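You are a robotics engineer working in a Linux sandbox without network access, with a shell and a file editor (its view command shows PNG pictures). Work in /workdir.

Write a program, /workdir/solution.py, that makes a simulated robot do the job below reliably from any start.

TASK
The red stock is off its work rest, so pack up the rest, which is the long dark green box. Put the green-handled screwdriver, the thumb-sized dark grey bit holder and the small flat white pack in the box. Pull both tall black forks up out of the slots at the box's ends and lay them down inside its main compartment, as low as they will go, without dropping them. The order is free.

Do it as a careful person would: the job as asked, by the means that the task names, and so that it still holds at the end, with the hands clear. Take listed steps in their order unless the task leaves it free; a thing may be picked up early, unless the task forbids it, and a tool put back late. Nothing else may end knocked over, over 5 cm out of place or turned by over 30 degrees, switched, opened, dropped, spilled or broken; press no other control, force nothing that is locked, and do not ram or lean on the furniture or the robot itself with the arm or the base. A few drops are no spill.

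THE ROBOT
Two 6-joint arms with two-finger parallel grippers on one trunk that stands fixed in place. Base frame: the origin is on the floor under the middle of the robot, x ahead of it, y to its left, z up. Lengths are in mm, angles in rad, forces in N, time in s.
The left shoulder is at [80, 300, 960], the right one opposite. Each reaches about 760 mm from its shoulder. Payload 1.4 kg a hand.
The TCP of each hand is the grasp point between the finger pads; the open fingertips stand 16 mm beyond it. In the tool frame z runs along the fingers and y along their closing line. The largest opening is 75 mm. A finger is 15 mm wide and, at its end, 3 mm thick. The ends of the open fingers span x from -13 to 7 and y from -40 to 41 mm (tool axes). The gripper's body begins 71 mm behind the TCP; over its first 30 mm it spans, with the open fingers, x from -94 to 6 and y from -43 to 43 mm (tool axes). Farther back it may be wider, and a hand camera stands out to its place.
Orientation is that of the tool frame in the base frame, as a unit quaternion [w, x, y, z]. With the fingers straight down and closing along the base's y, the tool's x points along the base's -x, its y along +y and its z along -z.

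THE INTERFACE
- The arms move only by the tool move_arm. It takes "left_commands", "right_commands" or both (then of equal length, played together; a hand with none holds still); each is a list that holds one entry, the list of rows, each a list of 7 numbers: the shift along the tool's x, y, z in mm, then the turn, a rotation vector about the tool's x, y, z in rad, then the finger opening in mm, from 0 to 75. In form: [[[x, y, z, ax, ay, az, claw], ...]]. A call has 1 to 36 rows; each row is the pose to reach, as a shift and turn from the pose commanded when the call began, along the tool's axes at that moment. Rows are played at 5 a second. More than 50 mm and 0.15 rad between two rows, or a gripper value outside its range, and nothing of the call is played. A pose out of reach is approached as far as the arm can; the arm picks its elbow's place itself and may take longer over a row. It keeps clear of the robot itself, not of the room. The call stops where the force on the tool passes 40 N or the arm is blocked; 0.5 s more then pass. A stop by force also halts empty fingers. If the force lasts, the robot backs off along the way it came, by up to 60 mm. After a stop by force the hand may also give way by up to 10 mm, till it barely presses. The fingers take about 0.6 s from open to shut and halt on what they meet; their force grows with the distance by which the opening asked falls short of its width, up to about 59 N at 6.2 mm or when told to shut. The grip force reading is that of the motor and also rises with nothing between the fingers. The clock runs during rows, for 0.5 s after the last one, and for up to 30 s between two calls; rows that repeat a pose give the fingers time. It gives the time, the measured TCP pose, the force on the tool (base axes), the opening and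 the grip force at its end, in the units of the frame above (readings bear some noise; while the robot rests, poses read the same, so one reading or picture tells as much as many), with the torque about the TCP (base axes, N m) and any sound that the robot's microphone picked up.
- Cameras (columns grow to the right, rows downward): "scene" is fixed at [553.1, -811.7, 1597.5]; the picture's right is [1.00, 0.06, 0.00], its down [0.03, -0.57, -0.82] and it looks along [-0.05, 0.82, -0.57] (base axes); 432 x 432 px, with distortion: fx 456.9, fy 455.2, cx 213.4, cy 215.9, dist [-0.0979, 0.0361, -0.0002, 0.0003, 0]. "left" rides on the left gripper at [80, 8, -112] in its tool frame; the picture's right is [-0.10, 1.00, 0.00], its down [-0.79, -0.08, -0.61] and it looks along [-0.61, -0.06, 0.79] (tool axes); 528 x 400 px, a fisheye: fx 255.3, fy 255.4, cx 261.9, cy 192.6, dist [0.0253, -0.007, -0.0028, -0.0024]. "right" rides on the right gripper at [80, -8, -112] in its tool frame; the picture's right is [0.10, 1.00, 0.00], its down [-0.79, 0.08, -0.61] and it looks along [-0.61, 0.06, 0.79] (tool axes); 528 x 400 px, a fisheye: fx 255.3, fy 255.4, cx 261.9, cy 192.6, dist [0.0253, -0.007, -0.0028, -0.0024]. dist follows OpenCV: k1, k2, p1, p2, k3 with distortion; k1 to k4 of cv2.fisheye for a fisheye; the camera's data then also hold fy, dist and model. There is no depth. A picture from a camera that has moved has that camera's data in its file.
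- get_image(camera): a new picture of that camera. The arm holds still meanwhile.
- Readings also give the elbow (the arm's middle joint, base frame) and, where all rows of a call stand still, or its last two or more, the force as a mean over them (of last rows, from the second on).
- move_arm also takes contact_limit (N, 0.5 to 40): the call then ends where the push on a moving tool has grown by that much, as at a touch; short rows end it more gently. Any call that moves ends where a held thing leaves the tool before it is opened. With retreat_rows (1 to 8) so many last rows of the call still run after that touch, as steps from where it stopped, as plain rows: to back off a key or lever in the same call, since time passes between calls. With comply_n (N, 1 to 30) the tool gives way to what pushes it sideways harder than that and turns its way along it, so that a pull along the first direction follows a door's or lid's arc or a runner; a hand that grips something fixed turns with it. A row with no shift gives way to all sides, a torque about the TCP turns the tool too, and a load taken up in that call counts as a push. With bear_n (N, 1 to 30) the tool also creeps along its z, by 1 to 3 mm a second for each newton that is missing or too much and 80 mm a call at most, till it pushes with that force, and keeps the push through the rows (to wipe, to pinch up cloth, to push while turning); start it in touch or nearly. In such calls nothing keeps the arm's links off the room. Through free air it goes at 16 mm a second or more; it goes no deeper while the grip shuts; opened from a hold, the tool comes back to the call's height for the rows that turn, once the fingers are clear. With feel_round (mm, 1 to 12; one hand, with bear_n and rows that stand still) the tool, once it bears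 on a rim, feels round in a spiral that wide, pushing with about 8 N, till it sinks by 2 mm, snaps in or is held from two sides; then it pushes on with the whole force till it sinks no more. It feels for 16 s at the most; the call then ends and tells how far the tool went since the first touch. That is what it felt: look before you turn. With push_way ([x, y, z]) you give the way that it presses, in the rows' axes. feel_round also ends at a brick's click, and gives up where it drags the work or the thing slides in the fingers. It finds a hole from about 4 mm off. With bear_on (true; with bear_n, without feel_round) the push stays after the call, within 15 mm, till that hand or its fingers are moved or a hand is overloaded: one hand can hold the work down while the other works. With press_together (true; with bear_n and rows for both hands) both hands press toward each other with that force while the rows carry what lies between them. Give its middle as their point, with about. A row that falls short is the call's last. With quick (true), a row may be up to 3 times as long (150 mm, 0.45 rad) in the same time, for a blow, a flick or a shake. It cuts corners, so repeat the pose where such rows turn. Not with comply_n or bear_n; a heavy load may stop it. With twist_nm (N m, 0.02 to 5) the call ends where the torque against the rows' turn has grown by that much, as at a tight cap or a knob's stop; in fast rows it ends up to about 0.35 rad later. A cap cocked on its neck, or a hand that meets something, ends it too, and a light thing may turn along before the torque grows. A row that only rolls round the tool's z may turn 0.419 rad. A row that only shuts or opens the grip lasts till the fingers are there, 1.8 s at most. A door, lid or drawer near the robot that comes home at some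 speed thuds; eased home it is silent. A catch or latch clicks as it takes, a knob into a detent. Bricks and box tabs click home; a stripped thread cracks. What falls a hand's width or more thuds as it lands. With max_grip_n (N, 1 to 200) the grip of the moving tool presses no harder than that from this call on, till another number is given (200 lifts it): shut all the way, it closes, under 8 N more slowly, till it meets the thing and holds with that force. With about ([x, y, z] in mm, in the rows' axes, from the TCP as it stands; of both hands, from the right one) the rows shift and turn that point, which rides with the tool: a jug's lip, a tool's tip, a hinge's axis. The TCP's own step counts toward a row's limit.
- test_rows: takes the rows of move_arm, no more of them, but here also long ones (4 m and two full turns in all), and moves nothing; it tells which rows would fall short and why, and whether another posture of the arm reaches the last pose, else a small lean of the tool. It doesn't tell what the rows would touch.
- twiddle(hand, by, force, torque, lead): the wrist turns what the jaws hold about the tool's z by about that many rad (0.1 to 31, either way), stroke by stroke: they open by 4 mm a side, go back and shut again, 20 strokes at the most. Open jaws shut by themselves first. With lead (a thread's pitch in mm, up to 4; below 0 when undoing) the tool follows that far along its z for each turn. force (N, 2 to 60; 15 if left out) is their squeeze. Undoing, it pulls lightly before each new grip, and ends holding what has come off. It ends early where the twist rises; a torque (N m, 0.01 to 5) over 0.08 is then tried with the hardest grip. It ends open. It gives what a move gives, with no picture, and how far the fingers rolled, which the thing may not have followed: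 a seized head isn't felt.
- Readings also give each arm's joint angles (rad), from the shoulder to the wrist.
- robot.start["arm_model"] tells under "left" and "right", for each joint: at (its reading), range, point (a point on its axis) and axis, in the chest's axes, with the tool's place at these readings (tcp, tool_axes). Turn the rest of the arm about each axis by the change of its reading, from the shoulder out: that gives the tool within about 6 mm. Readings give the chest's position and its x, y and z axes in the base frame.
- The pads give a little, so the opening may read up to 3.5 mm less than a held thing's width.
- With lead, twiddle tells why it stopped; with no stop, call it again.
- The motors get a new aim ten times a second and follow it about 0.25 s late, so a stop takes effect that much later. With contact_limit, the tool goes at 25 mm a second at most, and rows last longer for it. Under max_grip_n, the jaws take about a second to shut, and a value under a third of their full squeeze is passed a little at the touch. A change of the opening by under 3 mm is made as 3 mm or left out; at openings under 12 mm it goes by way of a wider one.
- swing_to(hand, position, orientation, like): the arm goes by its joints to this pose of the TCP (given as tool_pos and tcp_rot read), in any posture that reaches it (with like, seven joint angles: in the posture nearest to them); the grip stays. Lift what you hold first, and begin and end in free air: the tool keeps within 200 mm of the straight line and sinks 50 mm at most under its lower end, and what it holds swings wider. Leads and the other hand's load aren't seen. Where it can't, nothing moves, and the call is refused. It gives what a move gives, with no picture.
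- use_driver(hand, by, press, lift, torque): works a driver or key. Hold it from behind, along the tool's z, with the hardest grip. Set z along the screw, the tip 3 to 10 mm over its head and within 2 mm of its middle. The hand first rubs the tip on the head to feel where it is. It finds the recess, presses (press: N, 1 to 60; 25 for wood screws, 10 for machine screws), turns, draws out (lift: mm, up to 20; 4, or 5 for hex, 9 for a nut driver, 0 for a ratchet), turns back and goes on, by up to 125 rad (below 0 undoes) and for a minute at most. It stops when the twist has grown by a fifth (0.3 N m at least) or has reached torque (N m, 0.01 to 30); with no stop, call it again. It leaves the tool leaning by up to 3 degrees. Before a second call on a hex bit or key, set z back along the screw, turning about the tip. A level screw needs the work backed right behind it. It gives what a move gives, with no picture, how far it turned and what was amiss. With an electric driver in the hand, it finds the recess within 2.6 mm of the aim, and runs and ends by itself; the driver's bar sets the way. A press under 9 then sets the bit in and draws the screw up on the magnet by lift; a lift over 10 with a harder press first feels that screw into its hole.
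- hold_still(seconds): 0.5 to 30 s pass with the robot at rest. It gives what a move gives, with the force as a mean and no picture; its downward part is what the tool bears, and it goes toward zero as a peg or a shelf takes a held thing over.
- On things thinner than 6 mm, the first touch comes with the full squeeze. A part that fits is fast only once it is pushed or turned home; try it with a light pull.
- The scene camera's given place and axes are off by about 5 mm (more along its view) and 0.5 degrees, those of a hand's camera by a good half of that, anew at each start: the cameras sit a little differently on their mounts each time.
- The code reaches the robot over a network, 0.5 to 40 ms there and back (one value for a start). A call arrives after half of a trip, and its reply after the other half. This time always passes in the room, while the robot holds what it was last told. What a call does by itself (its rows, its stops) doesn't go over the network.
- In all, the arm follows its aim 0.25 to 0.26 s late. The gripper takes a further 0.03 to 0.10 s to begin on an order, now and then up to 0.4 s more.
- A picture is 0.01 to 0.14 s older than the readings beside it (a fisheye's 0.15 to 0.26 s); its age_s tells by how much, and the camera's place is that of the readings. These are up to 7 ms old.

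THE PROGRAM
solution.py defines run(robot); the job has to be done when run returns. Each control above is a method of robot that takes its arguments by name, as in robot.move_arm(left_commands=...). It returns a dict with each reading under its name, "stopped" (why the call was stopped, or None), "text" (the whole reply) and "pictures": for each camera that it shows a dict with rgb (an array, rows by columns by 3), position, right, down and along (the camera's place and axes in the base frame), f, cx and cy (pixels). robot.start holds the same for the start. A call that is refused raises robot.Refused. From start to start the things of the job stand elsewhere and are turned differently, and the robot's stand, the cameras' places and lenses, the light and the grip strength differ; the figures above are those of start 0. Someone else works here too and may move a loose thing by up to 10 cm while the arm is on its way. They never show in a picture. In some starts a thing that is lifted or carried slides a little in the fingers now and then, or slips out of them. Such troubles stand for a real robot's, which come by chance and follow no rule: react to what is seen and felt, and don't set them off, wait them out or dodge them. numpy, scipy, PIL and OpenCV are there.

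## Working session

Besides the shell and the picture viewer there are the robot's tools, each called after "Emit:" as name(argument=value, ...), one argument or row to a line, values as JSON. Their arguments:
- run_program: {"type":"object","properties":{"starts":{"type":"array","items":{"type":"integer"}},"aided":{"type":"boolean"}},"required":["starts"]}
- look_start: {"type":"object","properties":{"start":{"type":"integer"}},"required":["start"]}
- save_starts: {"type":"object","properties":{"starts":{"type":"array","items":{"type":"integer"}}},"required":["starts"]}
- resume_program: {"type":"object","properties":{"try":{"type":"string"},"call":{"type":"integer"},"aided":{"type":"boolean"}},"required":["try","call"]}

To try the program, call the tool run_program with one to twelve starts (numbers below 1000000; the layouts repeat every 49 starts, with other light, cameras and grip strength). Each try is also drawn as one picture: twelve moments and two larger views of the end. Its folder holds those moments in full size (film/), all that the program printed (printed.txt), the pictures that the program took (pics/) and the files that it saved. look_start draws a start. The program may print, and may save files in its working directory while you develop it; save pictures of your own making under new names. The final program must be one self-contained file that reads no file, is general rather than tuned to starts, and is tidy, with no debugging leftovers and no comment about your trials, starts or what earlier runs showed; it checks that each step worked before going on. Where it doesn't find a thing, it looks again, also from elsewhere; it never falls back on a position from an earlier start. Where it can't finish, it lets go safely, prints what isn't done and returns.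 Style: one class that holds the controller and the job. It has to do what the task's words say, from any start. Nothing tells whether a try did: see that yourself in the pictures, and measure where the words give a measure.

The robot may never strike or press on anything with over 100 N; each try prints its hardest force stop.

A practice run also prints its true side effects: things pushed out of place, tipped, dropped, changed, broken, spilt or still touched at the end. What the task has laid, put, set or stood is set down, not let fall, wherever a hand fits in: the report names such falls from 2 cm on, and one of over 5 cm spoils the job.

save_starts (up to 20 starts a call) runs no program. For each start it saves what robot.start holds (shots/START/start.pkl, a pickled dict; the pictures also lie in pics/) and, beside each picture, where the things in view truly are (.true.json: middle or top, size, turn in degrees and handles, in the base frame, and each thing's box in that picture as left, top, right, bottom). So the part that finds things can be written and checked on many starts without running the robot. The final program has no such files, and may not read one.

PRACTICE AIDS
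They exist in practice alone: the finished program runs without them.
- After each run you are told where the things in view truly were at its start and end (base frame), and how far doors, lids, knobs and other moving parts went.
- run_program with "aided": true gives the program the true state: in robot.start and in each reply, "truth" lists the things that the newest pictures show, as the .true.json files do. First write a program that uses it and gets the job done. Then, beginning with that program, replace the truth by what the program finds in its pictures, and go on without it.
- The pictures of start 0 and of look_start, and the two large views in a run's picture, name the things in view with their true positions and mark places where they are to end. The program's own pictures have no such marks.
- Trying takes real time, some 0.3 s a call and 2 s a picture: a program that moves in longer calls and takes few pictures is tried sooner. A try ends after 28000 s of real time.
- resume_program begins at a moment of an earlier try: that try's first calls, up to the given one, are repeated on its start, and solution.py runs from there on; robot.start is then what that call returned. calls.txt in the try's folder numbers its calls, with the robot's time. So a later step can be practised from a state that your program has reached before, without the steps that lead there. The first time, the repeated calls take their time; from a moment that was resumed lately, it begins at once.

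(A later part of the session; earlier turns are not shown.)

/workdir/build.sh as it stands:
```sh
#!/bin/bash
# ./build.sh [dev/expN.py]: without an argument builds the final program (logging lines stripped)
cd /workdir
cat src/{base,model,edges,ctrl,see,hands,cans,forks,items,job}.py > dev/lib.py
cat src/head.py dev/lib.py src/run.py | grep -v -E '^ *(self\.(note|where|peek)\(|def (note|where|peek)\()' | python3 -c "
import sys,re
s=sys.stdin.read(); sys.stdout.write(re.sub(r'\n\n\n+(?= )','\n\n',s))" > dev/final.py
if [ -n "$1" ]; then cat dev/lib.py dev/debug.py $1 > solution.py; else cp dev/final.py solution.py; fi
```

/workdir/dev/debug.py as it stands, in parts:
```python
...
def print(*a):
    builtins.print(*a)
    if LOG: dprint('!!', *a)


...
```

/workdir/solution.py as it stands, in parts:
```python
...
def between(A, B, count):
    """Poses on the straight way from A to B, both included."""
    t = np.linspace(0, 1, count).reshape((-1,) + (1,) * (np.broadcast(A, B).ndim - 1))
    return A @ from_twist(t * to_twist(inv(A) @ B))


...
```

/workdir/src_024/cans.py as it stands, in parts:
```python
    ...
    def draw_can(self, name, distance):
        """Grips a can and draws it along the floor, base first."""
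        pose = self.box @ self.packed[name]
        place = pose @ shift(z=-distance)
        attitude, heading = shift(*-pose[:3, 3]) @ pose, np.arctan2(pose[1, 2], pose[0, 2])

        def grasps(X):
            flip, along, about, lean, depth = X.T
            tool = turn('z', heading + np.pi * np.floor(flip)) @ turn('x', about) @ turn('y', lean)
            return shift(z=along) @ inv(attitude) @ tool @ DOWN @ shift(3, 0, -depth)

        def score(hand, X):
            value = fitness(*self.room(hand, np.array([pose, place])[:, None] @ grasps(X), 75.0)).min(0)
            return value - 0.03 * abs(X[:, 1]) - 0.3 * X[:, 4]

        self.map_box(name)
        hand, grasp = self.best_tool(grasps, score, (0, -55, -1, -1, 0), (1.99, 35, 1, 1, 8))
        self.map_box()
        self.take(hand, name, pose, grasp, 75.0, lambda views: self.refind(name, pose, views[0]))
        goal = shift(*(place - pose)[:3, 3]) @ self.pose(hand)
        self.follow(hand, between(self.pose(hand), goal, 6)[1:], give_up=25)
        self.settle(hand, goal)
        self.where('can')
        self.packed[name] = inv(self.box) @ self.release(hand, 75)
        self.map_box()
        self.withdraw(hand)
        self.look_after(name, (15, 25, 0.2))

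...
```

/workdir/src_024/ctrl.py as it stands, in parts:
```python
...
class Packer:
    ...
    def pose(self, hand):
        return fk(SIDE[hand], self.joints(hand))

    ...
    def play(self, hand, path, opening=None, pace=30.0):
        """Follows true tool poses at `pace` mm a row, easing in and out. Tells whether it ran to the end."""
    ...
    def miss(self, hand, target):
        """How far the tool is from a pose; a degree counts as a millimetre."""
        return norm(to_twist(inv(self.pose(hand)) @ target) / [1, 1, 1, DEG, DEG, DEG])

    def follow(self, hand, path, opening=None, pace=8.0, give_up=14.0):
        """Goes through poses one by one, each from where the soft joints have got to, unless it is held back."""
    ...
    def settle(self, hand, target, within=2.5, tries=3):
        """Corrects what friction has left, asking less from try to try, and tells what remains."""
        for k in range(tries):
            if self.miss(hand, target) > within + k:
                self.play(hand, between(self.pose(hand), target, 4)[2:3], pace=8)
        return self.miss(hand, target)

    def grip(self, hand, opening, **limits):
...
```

View /workdir/view/s1003.png

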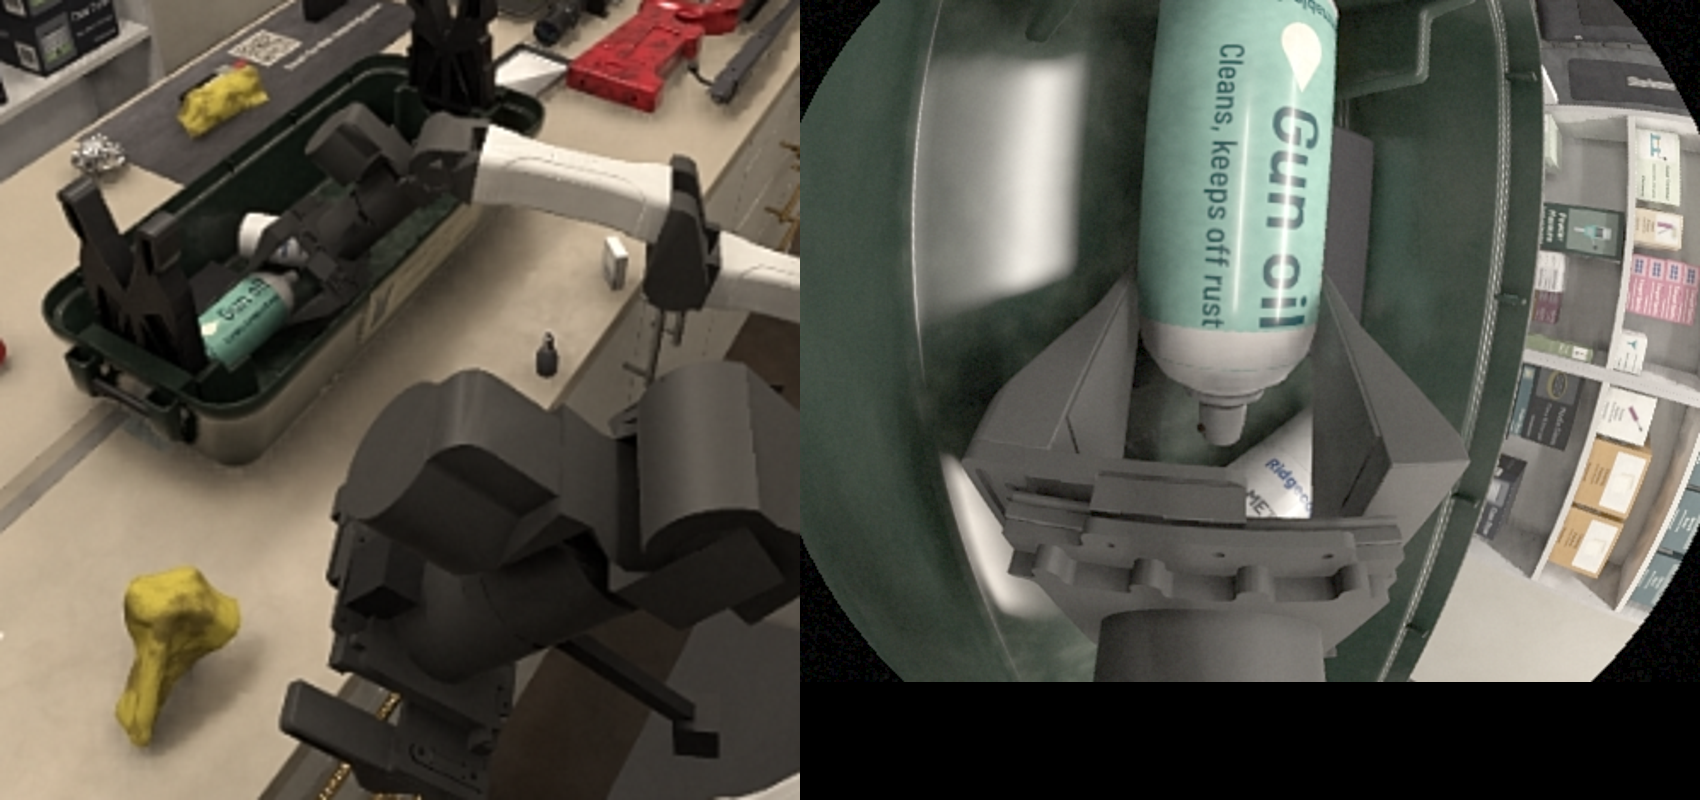

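```bash
cd /workdir; cp -r src src_025; python3 - <<'E'
p='src/ctrl.py'; s=open(p).read()
old='''        """Corrects what friction has left, asking less from try to try, and tells what remains."""
        for k in range(tries):
            if self.miss(hand, target) > within + k:
                self.play(hand, between(self.pose(hand), target, 4)[2:3], pace=8)
        return self.miss(hand, target)
'''
new='''        """Corrects what friction has left, asking less from try to try and ending at a stop. Tells what remains."""
        for k in range(tries):
            if self.miss(hand, target) > within + k:
                if not self.play(hand, between(self.pose(hand), target, 4)[2:3], pace=8):
                    break
        return self.miss(hand, target)
'''
assert old in s; open(p,'w').write(s.replace(old,new))
p='src/cans.py'; s=open(p).read()
old='''        self.follow(hand, between(self.pose(hand), goal, 6)[1:], give_up=25)
        self.settle(hand, goal)
'''
assert old in s
E
./build.sh; diff dev/final_025.py solution.py; python3 -m py_compile solution.py && md5sum solution.py
python3 -c "
import random; random.seed(7)
print([49*random.randrange(100,20000)+l for l in (0,5,8,9,10,14,15,19,24,29,33,44)])"
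```

```text
640c640
<         """Corrects what friction has left, asking less from try to try, and tells what remains."""
---
>         """Corrects what friction has left, asking less from try to try and ending at a stop. Tells what remains."""
643c643,644
<                 self.play(hand, between(self.pose(hand), target, 4)[2:3], pace=8)
---
>                 if not self.play(hand, between(self.pose(hand), target, 4)[2:3], pace=8):
>                     break
aa7d7de4bdcd29020608784cb9b1f8c2  solution.py
[524839, 247112, 638821, 82427, 121187, 865305, 156031, 592037, 940628, 98029, 819656, 349659]
```

Emit:
run_program(
  starts=[524839,247112,638821,82427,121187,865305,156031,592037,940628,98029,819656,349659],
)

```text
start 524839: the program ran to its end; ended at 1072 s after 546 calls; force stops 0; side effects: none; picture: runs/029_start524839/film.png
truly, at the start (base frame, mm): green hex driver middle [371.0, 136.0, 911.0], turned -90.0 degrees; green range box middle [630.0, -40.0, 957.0], turned -90.0 degrees; grey bit holder middle [446.0, 32.0, 926.0], turned -136.0 degrees; white patch pack middle [338.0, -180.0, 925.0], turned -19.0 degrees; narrow rest fork middle [628.0, -300.0, 1065.0], turned -90.0 degrees; wide rest fork middle [628.0, 213.0, 1059.0], turned -90.0 degrees; yellow rag middle [440.0, 415.0, 946.0], its own corners [[429.0, 346.0, 933.0], [426.0, 465.0, 902.0], [459.0, 464.0, 901.0], [488.0, 388.0, 972.0]], 42% lying open; bore solvent bottle middle [450.0, 400.0, 940.0], turned -90.0 degrees; top tool unit drawer middle [562.0, 365.0, 779.0], slid to 0.0 (shut 0.0, open 475.0); gun oil spray can middle [634.0, 76.0, 942.0], turned -3.0 degrees; job card middle [622.0, 530.0, 900.0], its own corners [[581.0, 591.0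, 900.0], [587.0, 465.0, 900.0], [663.0, 469.0, 900.0], [657.0, 595.0, 900.0]], 100% lying open; steel parts tray middle [650.0, -520.0, 909.0], turned -94.0 degrees
truly, at the end (base frame, mm): green hex driver middle [725.0, -161.0, 923.0], turned -177.0 degrees; green range box middle [630.0, -40.0, 957.0], turned -90.0 degrees; grey bit holder middle [567.0, 100.0, 938.0], turned -137.0 degrees; white patch pack middle [570.0, 31.0, 937.0], turned -83.0 degrees; narrow rest fork middle [667.0, -153.0, 949.0], turned -103.0 degrees; wide rest fork middle [648.0, -162.0, 924.0], turned 66.0 degrees; yellow rag middle [440.0, 415.0, 946.0], its own corners [[429.0, 346.0, 933.0], [426.0, 465.0, 902.0], [459.0, 464.0, 901.0], [488.0, 388.0, 972.0]], 42% lying open; bore solvent bottle middle [450.0, 400.0, 940.0], turned -90.0 degrees
truly, parts that move: top tool unit drawer slides from 0 (shut) to 475 (open) mm: 0 at the start, 0 to 0 on the way, 0 at the end; oil spray button slides from 0 (shut) to 3 (open) mm: -0 at the start, -0 to -0 on the way, -0 at the end; second tool unit drawer slides from 0 (shut) to 475 (open) mm: 0 at the start, 0 to 0 on the way, 0 at the end; left counter cupboard door turns from 0 (shut) to 108 (open) degrees: 0 at the start, 0 to 0 on the way, 0 at the end
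All is packed.

start 247112: the program ran to its end; ended at 1013 s after 502 calls; force stops 0; side effects: none; picture: runs/029_start247112/film.png
truly, at the start (base frame, mm): green hex driver middle [371.0, 136.0, 911.0], turned -90.0 degrees; green range box middle [630.0, -40.0, 957.0], turned -90.0 degrees; grey bit holder middle [423.0, 31.0, 926.0], turned 115.0 degrees; white patch pack middle [373.0, -184.0, 925.0], turned -1.0 degrees; narrow rest fork middle [628.0, -300.0, 1065.0], turned -90.0 degrees; wide rest fork middle [628.0, 213.0, 1059.0], turned -90.0 degrees; yellow rag middle [440.0, 415.0, 946.0], its own corners [[429.0, 346.0, 933.0], [426.0, 465.0, 902.0], [459.0, 464.0, 901.0], [488.0, 388.0, 972.0]], 42% lying open; bore solvent bottle middle [450.0, 400.0, 940.0], turned -90.0 degrees; top tool unit drawer middle [562.0, 365.0, 779.0], slid to 0.0 (shut 0.0, open 475.0); gun oil spray can middle [634.0, 76.0, 942.0], turned -3.0 degrees; job card middle [622.0, 530.0, 900.0], its own corners [[581.0, 591.0, 900.0], [587.0, 465.0, 900.0], [663.0, 469.0, 900.0], [657.0, 595.0, 900.0]], 100% lying open; steel parts tray middle [650.0, -520.0, 909.0], turned -94.0 degrees
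truly, at the end (base frame, mm): green hex driver middle [725.0, -153.0, 923.0], turned -179.0 degrees; green range box middle [630.0, -40.0, 957.0], turned -90.0 degrees; grey bit holder middle [566.0, 106.0, 938.0], turned -136.0 degrees; white patch pack middle [585.0, 35.0, 937.0], turned 1.0 degrees; narrow rest fork middle [665.0, -154.0, 949.0], turned -110.0 degrees; wide rest fork middle [643.0, -152.0, 924.0], turned 62.0 degrees; yellow rag middle [440.0, 415.0, 946.0], its own corners [[429.0, 346.0, 933.0], [426.0, 465.0, 902.0], [459.0, 464.0, 901.0], [488.0, 388.0, 972.0]], 42% lying open; bore solvent bottle middle [450.0, 400.0, 940.0], turned -90.0 degrees
truly, parts that move: top tool unit drawer slides from 0 (shut) to 475 (open) mm: 0 at the start, 0 to 0 on the way, 0 at the end; oil spray button slides from 0 (shut) to 3 (open) mm: -0 at the start, -0 to -0 on the way, -0 at the end
All is packed.

start 638821: the program ran to its end; ended at 1012 s after 509 calls; force stops 0; side effects: none; picture: runs/029_start638821/film.png
truly, at the start (base frame, mm): green hex driver middle [421.0, 286.0, 911.0], turned -90.0 degrees; green range box middle [680.0, 110.0, 957.0], turned -90.0 degrees; grey bit holder middle [516.0, 46.0, 926.0], turned -129.0 degrees; white patch pack middle [416.0, -112.0, 925.0], turned 84.0 degrees; narrow rest fork middle [678.0, -150.0, 1065.0], turned -90.0 degrees; wide rest fork middle [678.0, 363.0, 1059.0], turned -90.0 degrees; yellow rag middle [490.0, 565.0, 946.0], its own corners [[479.0, 496.0, 933.0], [476.0, 615.0, 902.0], [509.0, 614.0, 901.0], [538.0, 538.0, 972.0]], 42% lying open; bore solvent bottle middle [500.0, 550.0, 940.0], turned -90.0 degrees; top tool unit drawer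 middle [612.0, 515.0, 779.0], slid to 0.0 (shut 0.0, open 475.0); right counter cupboard door middle [414.0, -382.0, 511.0], turned to 0.0 degrees (shut 0.0, open 108.0); job card middle [672.0, 680.0, 900.0], its own corners [[631.0, 741.0, 900.0], [637.0, 615.0, 900.0], [713.0, 619.0, 900.0], [707.0, 745.0, 900.0]], 100% lying open; steel parts tray middle [700.0, -370.0, 909.0], turned -94.0 degrees; second tool unit drawer middle [612.0, 515.0, 635.0], slid to 0.0 (shut 0.0, open 475.0)
truly, at the end (base frame, mm): green hex driver middle [774.0, -10.0, 923.0], turned 3.0 degrees; green range box middle [680.0, 110.0, 957.0], turned -90.0 degrees; grey bit holder middle [618.0, 254.0, 938.0], turned -134.0 degrees; white patch pack middle [623.0, 199.0, 937.0], turned 90.0 degrees; narrow rest fork middle [715.0, 0.0, 949.0], turned 139.0 degrees; wide rest fork middle [707.0, -4.0, 924.0], turned -51.0 degrees; yellow rag middle [490.0, 565.0, 946.0], its own corners [[479.0, 496.0, 933.0], [476.0, 615.0, 902.0], [509.0, 614.0, 901.0], [538.0, 538.0, 972.0]], 42% lying open; bore solvent bottle middle [500.0, 550.0, 940.0], turned -90.0 degrees
truly, parts that move: top tool unit drawer slides from 0 (shut) to 475 (open) mm: 0 at the start, 0 to 0 on the way, 0 at the end; right counter cupboard door turns from 0 (shut) to 108 (open) degrees: 0 at the start, 0 to 0 on the way, 0 at the end; second tool unit drawer slides from 0 (shut) to 475 (open) mm: 0 at the start, 0 to 0 on the way, 0 at the end; oil spray button slides from 0 (shut) to 3 (open) mm: -0 at the start, -0 to -0 on the way, -0 at the end; left counter cupboard door turns from 0 (shut) to 108 (open) degrees: 0 at the start, 0 to 0 on the way, 0 at the end
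All is packed.

start 82427: the program ran to its end; ended at 997 s after 514 calls; force stops 0; side effects: none; picture: runs/029_start82427/film.png
truly, at the start (base frame, mm): green hex driver middle [421.0, 336.0, 911.0], turned -90.0 degrees; green range box middle [680.0, 160.0, 957.0], turned -90.0 degrees; grey bit holder middle [479.0, 142.0, 926.0], turned -95.0 degrees; white patch pack middle [499.0, -38.0, 925.0], turned -45.0 degrees; narrow rest fork middle [678.0, -100.0, 1065.0], turned -90.0 degrees; wide rest fork middle [678.0, 413.0, 1059.0], turned -90.0 degrees; yellow rag middle [490.0, 615.0, 946.0], its own corners [[479.0, 546.0, 933.0], [476.0, 665.0, 902.0], [509.0, 664.0, 901.0], [538.0, 588.0, 972.0]], 42% lying open; top tool unit drawer middle [612.0, 565.0, 779.0], slid to 0.0 (shut 0.0, open 475.0); right counter cupboard door middle [414.0, -332.0, 511.0], turned to 0.0 degrees (shut 0.0, open 108.0); steel parts tray middle [700.0, -320.0, 909.0], turned -94.0 degrees; second tool unit drawer middle [612.0, 565.0, 635.0], slid to 0.0 (shut 0.0, open 475.0); red rifle stock middle [559.0, -692.0, 923.0], turned -90.0 degrees; barrelled rifle action middle [452.0, -797.0, 919.0], turned -90.0 degrees; job card middle [672.0, 730.0, 900.0], its own corners [[631.0, 791.0, 900.0], [637.0, 665.0, 900.0], [713.0, 669.0, 900.0], [707.0, 795.0, 900.0]], 100% lying open
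truly, at the end (base frame, mm): green hex driver middle [774.0, 100.0, 923.0], turned 177.0 degrees; green range box middle [680.0, 160.0, 957.0], turned -90.0 degrees; grey bit holder middle [621.0, 308.0, 938.0], turned -31.0 degrees; white patch pack middle [624.0, 259.0, 919.0], turned -167.0 degrees; narrow rest fork middle [716.0, 53.0, 949.0], turned 132.0 degrees; wide rest fork middle [706.0, 46.0, 924.0], turned -58.0 degrees; yellow rag middle [490.0, 615.0, 946.0], its own corners [[479.0, 546.0, 933.0], [476.0, 665.0, 902.0], [509.0, 664.0, 901.0], [538.0, 588.0, 972.0]], 42% lying open; bore solvent bottle middle [500.0, 600.0, 940.0], turned -90.0 degrees; barrelled rifle action middle [452.0, -797.0, 919.0], turned -90.0 degrees
truly, parts that move: top tool unit drawer slides from 0 (shut) to 475 (open) mm: 0 at the start, 0 to 0 on the way, 0 at the end; right counter cupboard door turns from 0 (shut) to 108 (open) degrees: 0 at the start, 0 to 0 on the way, 0 at the end; second tool unit drawer slides from 0 (shut) to 475 (open) mm: 0 at the start, 0 to 0 on the way, 0 at the end; oil spray button slides from 0 (shut) to 3 (open) mm: -0 at the start, -0 to -0 on the way, -0 at the end; left counter cupboard door turns from 0 (shut) to 108 (open) degrees: 0 at the start, 0 to 0 on the way, 0 at the end; ink pad lid turns from 0 (shut) to 150 (open) degrees: 150 at the start, 150 to 150 on the way, 150 at the end
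All is packed.

start 121187: the program ran to its end; ended at 1093 s after 560 calls; force stops 0; side effects: none; picture: runs/029_start121187/film.png
truly, at the start (base frame, mm): green hex driver middle [371.0, 136.0, 911.0], turned -90.0 degrees; green range box middle [630.0, -40.0, 957.0], turned -90.0 degrees; grey bit holder middle [455.0, -49.0, 926.0], turned -94.0 degrees; white patch pack middle [358.0, -255.0, 925.0], turned -47.0 degrees; narrow rest fork middle [628.0, -300.0, 1065.0], turned -90.0 degrees; wide rest fork middle [628.0, 213.0, 1059.0], turned -90.0 degrees; yellow rag middle [440.0, 415.0, 946.0], its own corners [[429.0, 346.0, 933.0], [426.0, 465.0, 902.0], [459.0, 464.0, 901.0], [488.0, 388.0, 972.0]], 42% lying open; bore solvent bottle middle [450.0, 400.0, 940.0], turned -90.0 degrees; top tool unit drawer middle [562.0, 365.0, 779.0], slid to 0.0 (shut 0.0, open 475.0); gun oil spray can middle [634.0, 76.0, 942.0], turned -3.0 degrees; job card middle [622.0, 530.0, 900.0], its own corners [[581.0, 591.0, 900.0], [587.0, 465.0, 900.0], [663.0, 469.0, 900.0], [657.0, 595.0, 900.0]], 100% lying open; steel parts tray middle [650.0, -520.0, 909.0], turned -94.0 degrees
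truly, at the end (base frame, mm): green hex driver middle [723.0, -132.0, 923.0], turned -179.0 degrees; green range box middle [630.0, -40.0, 957.0], turned -90.0 degrees; grey bit holder middle [572.0, 109.0, 938.0], turned -93.0 degrees; white patch pack middle [573.0, 40.0, 937.0], turned -78.0 degrees; narrow rest fork middle [668.0, -149.0, 949.0], turned -104.0 degrees; wide rest fork middle [656.0, -149.0, 924.0], turned 70.0 degrees; yellow rag middle [440.0, 415.0, 946.0], its own corners [[429.0, 346.0, 933.0], [426.0, 465.0, 902.0], [459.0, 464.0, 901.0], [488.0, 388.0, 972.0]], 42% lying open; bore solvent bottle middle [450.0, 400.0, 940.0], turned -90.0 degrees
truly, parts that move: top tool unit drawer slides from 0 (shut) to 475 (open) mm: 0 at the start, 0 to 0 on the way, 0 at the end; oil spray button slides from 0 (shut) to 3 (open) mm: -0 at the start, -0 to -0 on the way, -0 at the end; left counter cupboard door turns from 0 (shut) to 108 (open) degrees: 0 at the start, 0 to 0 on the way, 0 at the end
All is packed.

start 865305: the program ran to its end; ended at 990 s after 485 calls; force stops 0; side effects: none; picture: runs/029_start865305/film.png
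truly, at the start (base frame, mm): green hex driver middle [421.0, 286.0, 911.0], turned -90.0 degrees; green range box middle [680.0, 110.0, 957.0], turned -90.0 degrees; grey bit holder middle [479.0, -9.0, 926.0], turned 80.0 degrees; white patch pack middle [493.0, -143.0, 925.0], turned 45.0 degrees; narrow rest fork middle [678.0, -150.0, 1065.0], turned -90.0 degrees; wide rest fork middle [678.0, 363.0, 1059.0], turned -90.0 degrees; yellow rag middle [490.0, 565.0, 946.0], its own corners [[479.0, 496.0, 933.0], [476.0, 615.0, 902.0], [509.0, 614.0, 901.0], [538.0, 538.0, 972.0]], 42% lying open; bore solvent bottle middle [500.0, 550.0, 940.0], turned -90.0 degrees; top tool unit drawer middle [612.0, 515.0, 779.0], slid to 0.0 (shut 0.0, open 475.0); job card middle [672.0, 680.0, 900.0], its own corners [[631.0, 741.0, 900.0], [637.0, 615.0, 900.0], [713.0, 619.0, 900.0], [707.0, 745.0, 900.0]], 100% lying open; right counter cupboard door middle [414.0, -382.0, 511.0], turned to 0.0 degrees (shut 0.0, open 108.0); steel parts tray middle [700.0, -370.0, 909.0], turned -94.0 degrees; second tool unit drawer middle [612.0, 515.0, 635.0], slid to 0.0 (shut 0.0, open 475.0)
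truly, at the end (base frame, mm): green hex driver middle [709.0, 69.0, 923.0], turned -24.0 degrees; green range box middle [680.0, 110.0, 957.0], turned -90.0 degrees; grey bit holder middle [617.0, 258.0, 938.0], turned 92.0 degrees; white patch pack middle [625.0, 218.0, 937.0], turned 91.0 degrees; narrow rest fork middle [735.0, 5.0, 962.0], turned -174.0 degrees; wide rest fork middle [712.0, -5.0, 944.0], turned 6.0 degrees; yellow rag middle [490.0, 565.0, 946.0], its own corners [[479.0, 496.0, 933.0], [476.0, 615.0, 902.0], [509.0, 614.0, 901.0], [538.0, 538.0, 972.0]], 42% lying open; bore solvent bottle middle [500.0, 550.0, 940.0], turned -90.0 degrees
truly, parts that move: top tool unit drawer slides from 0 (shut) to 475 (open) mm: 0 at the start, 0 to 0 on the way, 0 at the end; right counter cupboard door turns from 0 (shut) to 108 (open) degrees: 0 at the start, 0 to 0 on the way, 0 at the end; second tool unit drawer slides from 0 (shut) to 475 (open) mm: 0 at the start, 0 to 0 on the way, 0 at the end; oil spray button slides from 0 (shut) to 3 (open) mm: -0 at the start, -0 to -0 on the way, -0 at the end; left counter cupboard door turns from 0 (shut) to 108 (open) degrees: 0 at the start, 0 to 0 on the way, 0 at the end
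All is packed.

start 156031: the program ran to its end; ended at 1166 s after 600 calls; force stops 0; side effects: none; picture: runs/029_start156031/film.png
truly, at the start (base frame, mm): green hex driver middle [421.0, 86.0, 911.0], turned -90.0 degrees; green range box middle [680.0, -90.0, 957.0], turned -90.0 degrees; grey bit holder middle [387.0, -106.0, 926.0], turned 102.0 degrees; white patch pack middle [417.0, -164.0, 925.0], turned -61.0 degrees; narrow rest fork middle [678.0, -350.0, 1065.0], turned -90.0 degrees; wide rest fork middle [678.0, 163.0, 1059.0], turned -90.0 degrees; yellow rag middle [490.0, 365.0, 946.0], its own corners [[479.0, 296.0, 933.0], [476.0, 415.0, 902.0], [509.0, 414.0, 901.0], [538.0, 338.0, 972.0]], 42% lying open; bore solvent bottle middle [500.0, 350.0, 940.0], turned -90.0 degrees; top tool unit drawer middle [612.0, 315.0, 779.0], slid to 0.0 (shut 0.0, open 475.0); second tool unit drawer middle [612.0, 315.0, 635.0], slid to 0.0 (shut 0.0, open 475.0); left counter cupboard door middle [414.0, -186.0, 511.0], turned to 0.0 degrees (shut 0.0, open 108.0); job card middle [672.0, 480.0, 900.0], its own corners [[631.0, 541.0, 900.0], [637.0, 415.0, 900.0], [713.0, 419.0, 900.0], [707.0, 545.0, 900.0]], 100% lying open; white degreaser can middle [698.0, -93.0, 938.0], turned -64.0 degrees
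truly, at the end (base frame, mm): green hex driver middle [770.0, -231.0, 923.0], turned 176.0 degrees; green range box middle [680.0, -90.0, 957.0], turned -90.0 degrees; grey bit holder middle [630.0, 55.0, 938.0], turned 94.0 degrees; white patch pack middle [636.0, -23.0, 937.0], turned -83.0 degrees; narrow rest fork middle [713.0, -202.0, 949.0], turned 145.0 degrees; wide rest fork middle [695.0, -206.0, 924.0], turned 143.0 degrees; yellow rag middle [490.0, 365.0, 946.0], its own corners [[479.0, 296.0, 933.0], [476.0, 415.0, 902.0], [509.0, 414.0, 901.0], [538.0, 338.0, 972.0]], 42% lying open
truly, parts that move: top tool unit drawer slides from 0 (shut) to 475 (open) mm: 0 at the start, 0 to 0 on the way, 0 at the end; second tool unit drawer slides from 0 (shut) to 475 (open) mm: 0 at the start, 0 to 0 on the way, 0 at the end; left counter cupboard door turns from 0 (shut) to 108 (open) degrees: 0 at the start, 0 to 0 on the way, 0 at the end; oil spray button slides from 0 (shut) to 3 (open) mm: -0 at the start, -0 to -0 on the way, -0 at the end; ink pad lid turns from 0 (shut) to 150 (open) degrees: 150 at the start, 150 to 150 on the way, 150 at the end
making room: the right arm does not reach that far
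making room: the right arm does not reach that far
All is packed.

start 592037: the program ran to its end; ended at 978 s after 517 calls; force stops 0; side effects: none; picture: runs/029_start592037/film.png
truly, at the start (base frame, mm): green hex driver middle [371.0, 236.0, 911.0], turned -90.0 degrees; green range box middle [630.0, 60.0, 957.0], turned -90.0 degrees; grey bit holder middle [442.0, 140.0, 926.0], turned -51.0 degrees; white patch pack middle [351.0, -209.0, 925.0], turned 4.0 degrees; narrow rest fork middle [628.0, -200.0, 1065.0], turned -90.0 degrees; wide rest fork middle [628.0, 313.0, 1059.0], turned -90.0 degrees; bore solvent bottle middle [450.0, 500.0, 940.0], turned -90.0 degrees; yellow rag middle [440.0, 515.0, 946.0], its own corners [[429.0, 446.0, 933.0], [426.0, 565.0, 902.0], [459.0, 564.0, 901.0], [488.0, 488.0, 972.0]], 42% lying open; gun oil spray can middle [634.0, 176.0, 942.0], turned -3.0 degrees; oil spray button middle [630.0, 96.0, 942.0], slid to -0.0 (shut 0.0, open 3.0); top tool unit drawer middle [562.0, 465.0, 779.0], slid to 0.0 (shut 0.0, open 475.0); barrelled rifle action middle [402.0, -897.0, 919.0], turned -90.0 degrees; red rifle stock middle [509.0, -792.0, 923.0], turned -90.0 degrees; flat black jag case middle [706.0, 191.0, 923.0], turned -90.0 degrees; white degreaser can middle [648.0, 57.0, 938.0], turned -64.0 degrees; steel parts tray middle [650.0, -420.0, 909.0], turned -94.0 degrees
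truly, at the end (base frame, mm): green hex driver middle [722.0, 21.0, 923.0], turned 180.0 degrees; green range box middle [630.0, 60.0, 957.0], turned -90.0 degrees; grey bit holder middle [549.0, 199.0, 938.0], turned 46.0 degrees; white patch pack middle [576.0, 138.0, 937.0], turned 92.0 degrees; narrow rest fork middle [665.0, -52.0, 949.0], turned 156.0 degrees; wide rest fork middle [650.0, -59.0, 924.0], turned -40.0 degrees; yellow rag middle [440.0, 515.0, 946.0], its own corners [[429.0, 446.0, 933.0], [426.0, 565.0, 902.0], [459.0, 564.0, 901.0], [488.0, 488.0, 972.0]], 42% lying open; bore solvent bottle middle [450.0, 500.0, 940.0], turned -90.0 degrees
truly, parts that move: oil spray button slides from 0 (shut) to 3 (open) mm: -0 at the start, -0 to -0 on the way, -0 at the end; top tool unit drawer slides from 0 (shut) to 475 (open) mm: 0 at the start, 0 to 0 on the way, 0 at the end; second tool unit drawer slides from 0 (shut) to 475 (open) mm: 0 at the start, 0 to 0 on the way, 0 at the end
All is packed.

start 940628: the program ran to its end; ended at 994 s after 509 calls; force stops 0; side effects: none; picture: runs/029_start940628/film.png
truly, at the start (base frame, mm): green hex driver middle [421.0, 86.0, 911.0], turned -90.0 degrees; green range box middle [680.0, -90.0, 957.0], turned -90.0 degrees; grey bit holder middle [404.0, -171.0, 926.0], turned -142.0 degrees; white patch pack middle [435.0, -132.0, 925.0], turned 81.0 degrees; narrow rest fork middle [678.0, -350.0, 1065.0], turned -90.0 degrees; wide rest fork middle [678.0, 163.0, 1059.0], turned -90.0 degrees; yellow rag middle [490.0, 365.0, 946.0], its own corners [[479.0, 296.0, 933.0], [476.0, 415.0, 902.0], [509.0, 414.0, 901.0], [538.0, 338.0, 972.0]], 42%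 lying open; bore solvent bottle middle [500.0, 350.0, 940.0], turned -90.0 degrees; top tool unit drawer middle [612.0, 315.0, 779.0], slid to 0.0 (shut 0.0, open 475.0); second tool unit drawer middle [612.0, 315.0, 635.0], slid to 0.0 (shut 0.0, open 475.0); left counter cupboard door middle [414.0, -186.0, 511.0], turned to 0.0 degrees (shut 0.0, open 108.0); job card middle [672.0, 480.0, 900.0], its own corners [[631.0, 541.0, 900.0], [637.0, 415.0, 900.0], [713.0, 419.0, 900.0], [707.0, 545.0, 900.0]], 100% lying open; white degreaser can middle [698.0, -93.0, 938.0], turned -64.0 degrees
truly, at the end (base frame, mm): green hex driver middle [779.0, -217.0, 923.0], turned -178.0 degrees; green range box middle [684.0, -91.0, 957.0], turned -89.0 degrees; grey bit holder middle [626.0, 53.0, 938.0], turned -135.0 degrees; white patch pack middle [638.0, -17.0, 937.0], turned 98.0 degrees; narrow rest fork middle [717.0, -202.0, 949.0], turned -100.0 degrees; wide rest fork middle [714.0, -204.0, 924.0], turned 72.0 degrees; yellow rag middle [490.0, 365.0, 946.0], its own corners [[479.0, 296.0, 933.0], [476.0, 415.0, 902.0], [509.0, 414.0, 901.0], [538.0, 338.0, 972.0]], 42% lying open; bore solvent bottle middle [500.0, 350.0, 940.0], turned -90.0 degrees
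truly, parts that move: top tool unit drawer slides from 0 (shut) to 475 (open) mm: 0 at the start, 0 to 0 on the way, 0 at the end; second tool unit drawer slides from 0 (shut) to 475 (open) mm: 0 at the start, 0 to 0 on the way, 0 at the end; left counter cupboard door turns from 0 (shut) to 108 (open) degrees: 0 at the start, 0 to 0 on the way, 0 at the end; oil spray button slides from 0 (shut) to 3 (open) mm: -0 at the start, -0 to -0 on the way, -0 at the end
All is packed.

start 98029: the program ran to its end; ended at 1206 s after 585 calls; force stops 0; side effects: none; picture: runs/029_start98029/film.png
truly, at the start (base frame, mm): green hex driver middle [421.0, 86.0, 911.0], turned -90.0 degrees; green range box middle [680.0, -90.0, 957.0], turned -90.0 degrees; grey bit holder middle [421.0, -136.0, 926.0], turned -5.0 degrees; white patch pack middle [408.0, -210.0, 925.0], turned 48.0 degrees; narrow rest fork middle [678.0, -350.0, 1065.0], turned -90.0 degrees; wide rest fork middle [678.0, 163.0, 1059.0], turned -90.0 degrees; yellow rag middle [490.0, 365.0, 946.0], its own corners [[479.0, 296.0, 933.0], [476.0, 415.0, 902.0], [509.0, 414.0, 901.0], [538.0, 338.0, 972.0]], 42% lying open; top tool unit drawer middle [612.0, 315.0, 779.0], slid to 0.0 (shut 0.0, open 475.0); second tool unit drawer middle [612.0, 315.0, 635.0], slid to 0.0 (shut 0.0, open 475.0); left counter cupboard door middle [414.0, -186.0, 511.0], turned to 0.0 degrees (shut 0.0, open 108.0); job card middle [672.0, 480.0, 900.0], its own corners [[631.0, 541.0, 900.0], [637.0, 415.0, 900.0], [713.0, 419.0, 900.0], [707.0, 545.0, 900.0]], 100% lying open; white degreaser can middle [698.0, -93.0, 938.0], turned -64.0 degrees
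truly, at the end (base frame, mm): green hex driver middle [779.0, -220.0, 923.0], turned 169.0 degrees; green range box middle [683.0, -90.0, 957.0], turned -90.0 degrees; grey bit holder middle [630.0, 55.0, 938.0], turned 71.0 degrees; white patch pack middle [633.0, -15.0, 937.0], turned 97.0 degrees; narrow rest fork middle [711.0, -203.0, 949.0], turned -103.0 degrees; wide rest fork middle [710.0, -201.0, 924.0], turned 78.0 degrees; yellow rag middle [490.0, 365.0, 946.0], its own corners [[479.0, 296.0, 933.0], [476.0, 415.0, 902.0], [509.0, 414.0, 901.0], [538.0, 338.0, 972.0]], 42% lying open
truly, parts that move: top tool unit drawer slides from 0 (shut) to 475 (open) mm: 0 at the start, 0 to 0 on the way, 0 at the end; second tool unit drawer slides from 0 (shut) to 475 (open) mm: 0 at the start, 0 to 0 on the way, 0 at the end; left counter cupboard door turns from 0 (shut) to 108 (open) degrees: 0 at the start, 0 to 0 on the way, 0 at the end; oil spray button slides from 0 (shut) to 3 (open) mm: -0 at the start, -0 to -0 on the way, -0 at the end
making room: the right arm does not reach that far
making room: the right arm does not reach that far
making room: the right arm does not reach that far
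All is packed.

start 819656: the program ran to its end; ended at 990 s after 487 calls; force stops 0; side effects: none; picture: runs/029_start819656/film.png
truly, at the start (base frame, mm): green hex driver middle [421.0, 286.0, 911.0], turned -90.0 degrees; green range box middle [680.0, 110.0, 957.0], turned -90.0 degrees; grey bit holder middle [417.0, 130.0, 926.0], turned -89.0 degrees; white patch pack middle [482.0, 18.0, 925.0], turned -104.0 degrees; narrow rest fork middle [678.0, -150.0, 1065.0], turned -90.0 degrees; wide rest fork middle [678.0, 363.0, 1059.0], turned -90.0 degrees; yellow rag middle [490.0, 565.0, 946.0], its own corners [[479.0, 496.0, 933.0], [476.0, 615.0, 902.0], [509.0, 614.0, 901.0], [538.0, 538.0, 972.0]], 42% lying open; bore solvent bottle middle [500.0, 550.0, 940.0], turned -90.0 degrees; top tool unit drawer middle [612.0, 515.0, 779.0], slid to 0.0 (shut 0.0, open 475.0); right counter cupboard door middle [414.0, -382.0, 511.0], turned to 0.0 degrees (shut 0.0, open 108.0); steel parts tray middle [700.0, -370.0, 909.0], turned -94.0 degrees; job card middle [672.0, 680.0, 900.0], its own corners [[631.0, 741.0, 900.0], [637.0, 615.0, 900.0], [713.0, 619.0, 900.0], [707.0, 745.0, 900.0]], 100% lying open; second tool unit drawer middle [612.0, 515.0, 635.0], slid to 0.0 (shut 0.0, open 475.0)
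truly, at the end (base frame, mm): green hex driver middle [641.0, -46.0, 923.0], turned -149.0 degrees; green range box middle [680.0, 110.0, 957.0], turned -90.0 degrees; grey bit holder middle [616.0, 257.0, 938.0], turned -15.0 degrees; white patch pack middle [611.0, 196.0, 937.0], turned -89.0 degrees; narrow rest fork middle [720.0, -7.0, 952.0], turned -87.0 degrees; wide rest fork middle [723.0, -16.0, 928.0], turned 93.0 degrees; yellow rag middle [490.0, 565.0, 946.0], its own corners [[479.0, 496.0, 933.0], [476.0, 615.0, 902.0], [509.0, 614.0, 901.0], [538.0, 538.0, 972.0]], 42% lying open; bore solvent bottle middle [500.0, 550.0, 940.0], turned -90.0 degrees
truly, parts that move: top tool unit drawer slides from 0 (shut) to 475 (open) mm: 0 at the start, 0 to 0 on the way, 0 at the end; right counter cupboard door turns from 0 (shut) to 108 (open) degrees: 0 at the start, 0 to 0 on the way, 0 at the end; second tool unit drawer slides from 0 (shut) to 475 (open) mm: 0 at the start, 0 to 0 on the way, 0 at the end; oil spray button slides from 0 (shut) to 3 (open) mm: -0 at the start, -0 to -0 on the way, -0 at the end; left counter cupboard door turns from 0 (shut) to 108 (open) degrees: 0 at the start, 0 to 0 on the way, 0 at the end
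All is packed.

start 349659: the program ran to its end; ended at 1020 s after 531 calls; force stops 0; side effects: none; picture: runs/029_start349659/film.png
truly, at the start (base frame, mm): green hex driver middle [371.0, 286.0, 911.0], turned -90.0 degrees; green range box middle [630.0, 110.0, 957.0], turned -90.0 degrees; grey bit holder middle [453.0, 130.0, 926.0], turned -149.0 degrees; white patch pack middle [465.0, 25.0, 925.0], turned -19.0 degrees; narrow rest fork middle [628.0, -150.0, 1065.0], turned -90.0 degrees; wide rest fork middle [628.0, 363.0, 1059.0], turned -90.0 degrees; bore solvent bottle middle [450.0, 550.0, 940.0], turned -90.0 degrees; yellow rag middle [440.0, 565.0, 946.0], its own corners [[429.0, 496.0, 933.0], [426.0, 615.0, 902.0], [459.0, 614.0, 901.0], [488.0, 538.0, 972.0]], 42% lying open; gun oil spray can middle [634.0, 226.0, 942.0], turned -3.0 degrees; barrelled rifle action middle [402.0, -847.0, 919.0], turned -90.0 degrees; red rifle stock middle [509.0, -742.0, 923.0], turned -90.0 degrees; oil spray button middle [630.0, 146.0, 942.0], slid to -0.0 (shut 0.0, open 3.0); white degreaser can middle [648.0, 107.0, 938.0], turned -64.0 degrees; flat black jag case middle [706.0, 241.0, 923.0], turned -90.0 degrees; top tool unit drawer middle [562.0, 515.0, 779.0], slid to 0.0 (shut 0.0, open 475.0); degreaser cap middle [695.0, 130.0, 938.0], turned -64.0 degrees
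truly, at the end (base frame, mm): green hex driver middle [724.0, -36.0, 923.0], turned 180.0 degrees; green range box middle [630.0, 110.0, 957.0], turned -90.0 degrees; grey bit holder middle [567.0, 234.0, 938.0], turned -148.0 degrees; white patch pack middle [571.0, 189.0, 937.0], turned 7.0 degrees; narrow rest fork middle [651.0, -4.0, 949.0], turned 85.0 degrees; wide rest fork middle [655.0, -7.0, 924.0], turned -78.0 degrees; yellow rag middle [440.0, 565.0, 946.0], its own corners [[429.0, 496.0, 933.0], [426.0, 615.0, 902.0], [459.0, 614.0, 901.0], [488.0, 538.0, 972.0]], 42% lying open; bore solvent bottle middle [450.0, 550.0, 940.0], turned -90.0 degrees
truly, parts that move: oil spray button slides from 0 (shut) to 3 (open) mm: -0 at the start, -0 to -0 on the way, -0 at the end; top tool unit drawer slides from 0 (shut) to 475 (open) mm: 0 at the start, 0 to 0 on the way, 0 at the end; second tool unit drawer slides from 0 (shut) to 475 (open) mm: 0 at the start, 0 to 0 on the way, 0 at the end; left counter cupboard door turns from 0 (shut) to 108 (open) degrees: 0 at the start, 0 to 0 on the way, 0 at the end
making room: the right arm does not reach that far
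All is packed.
```

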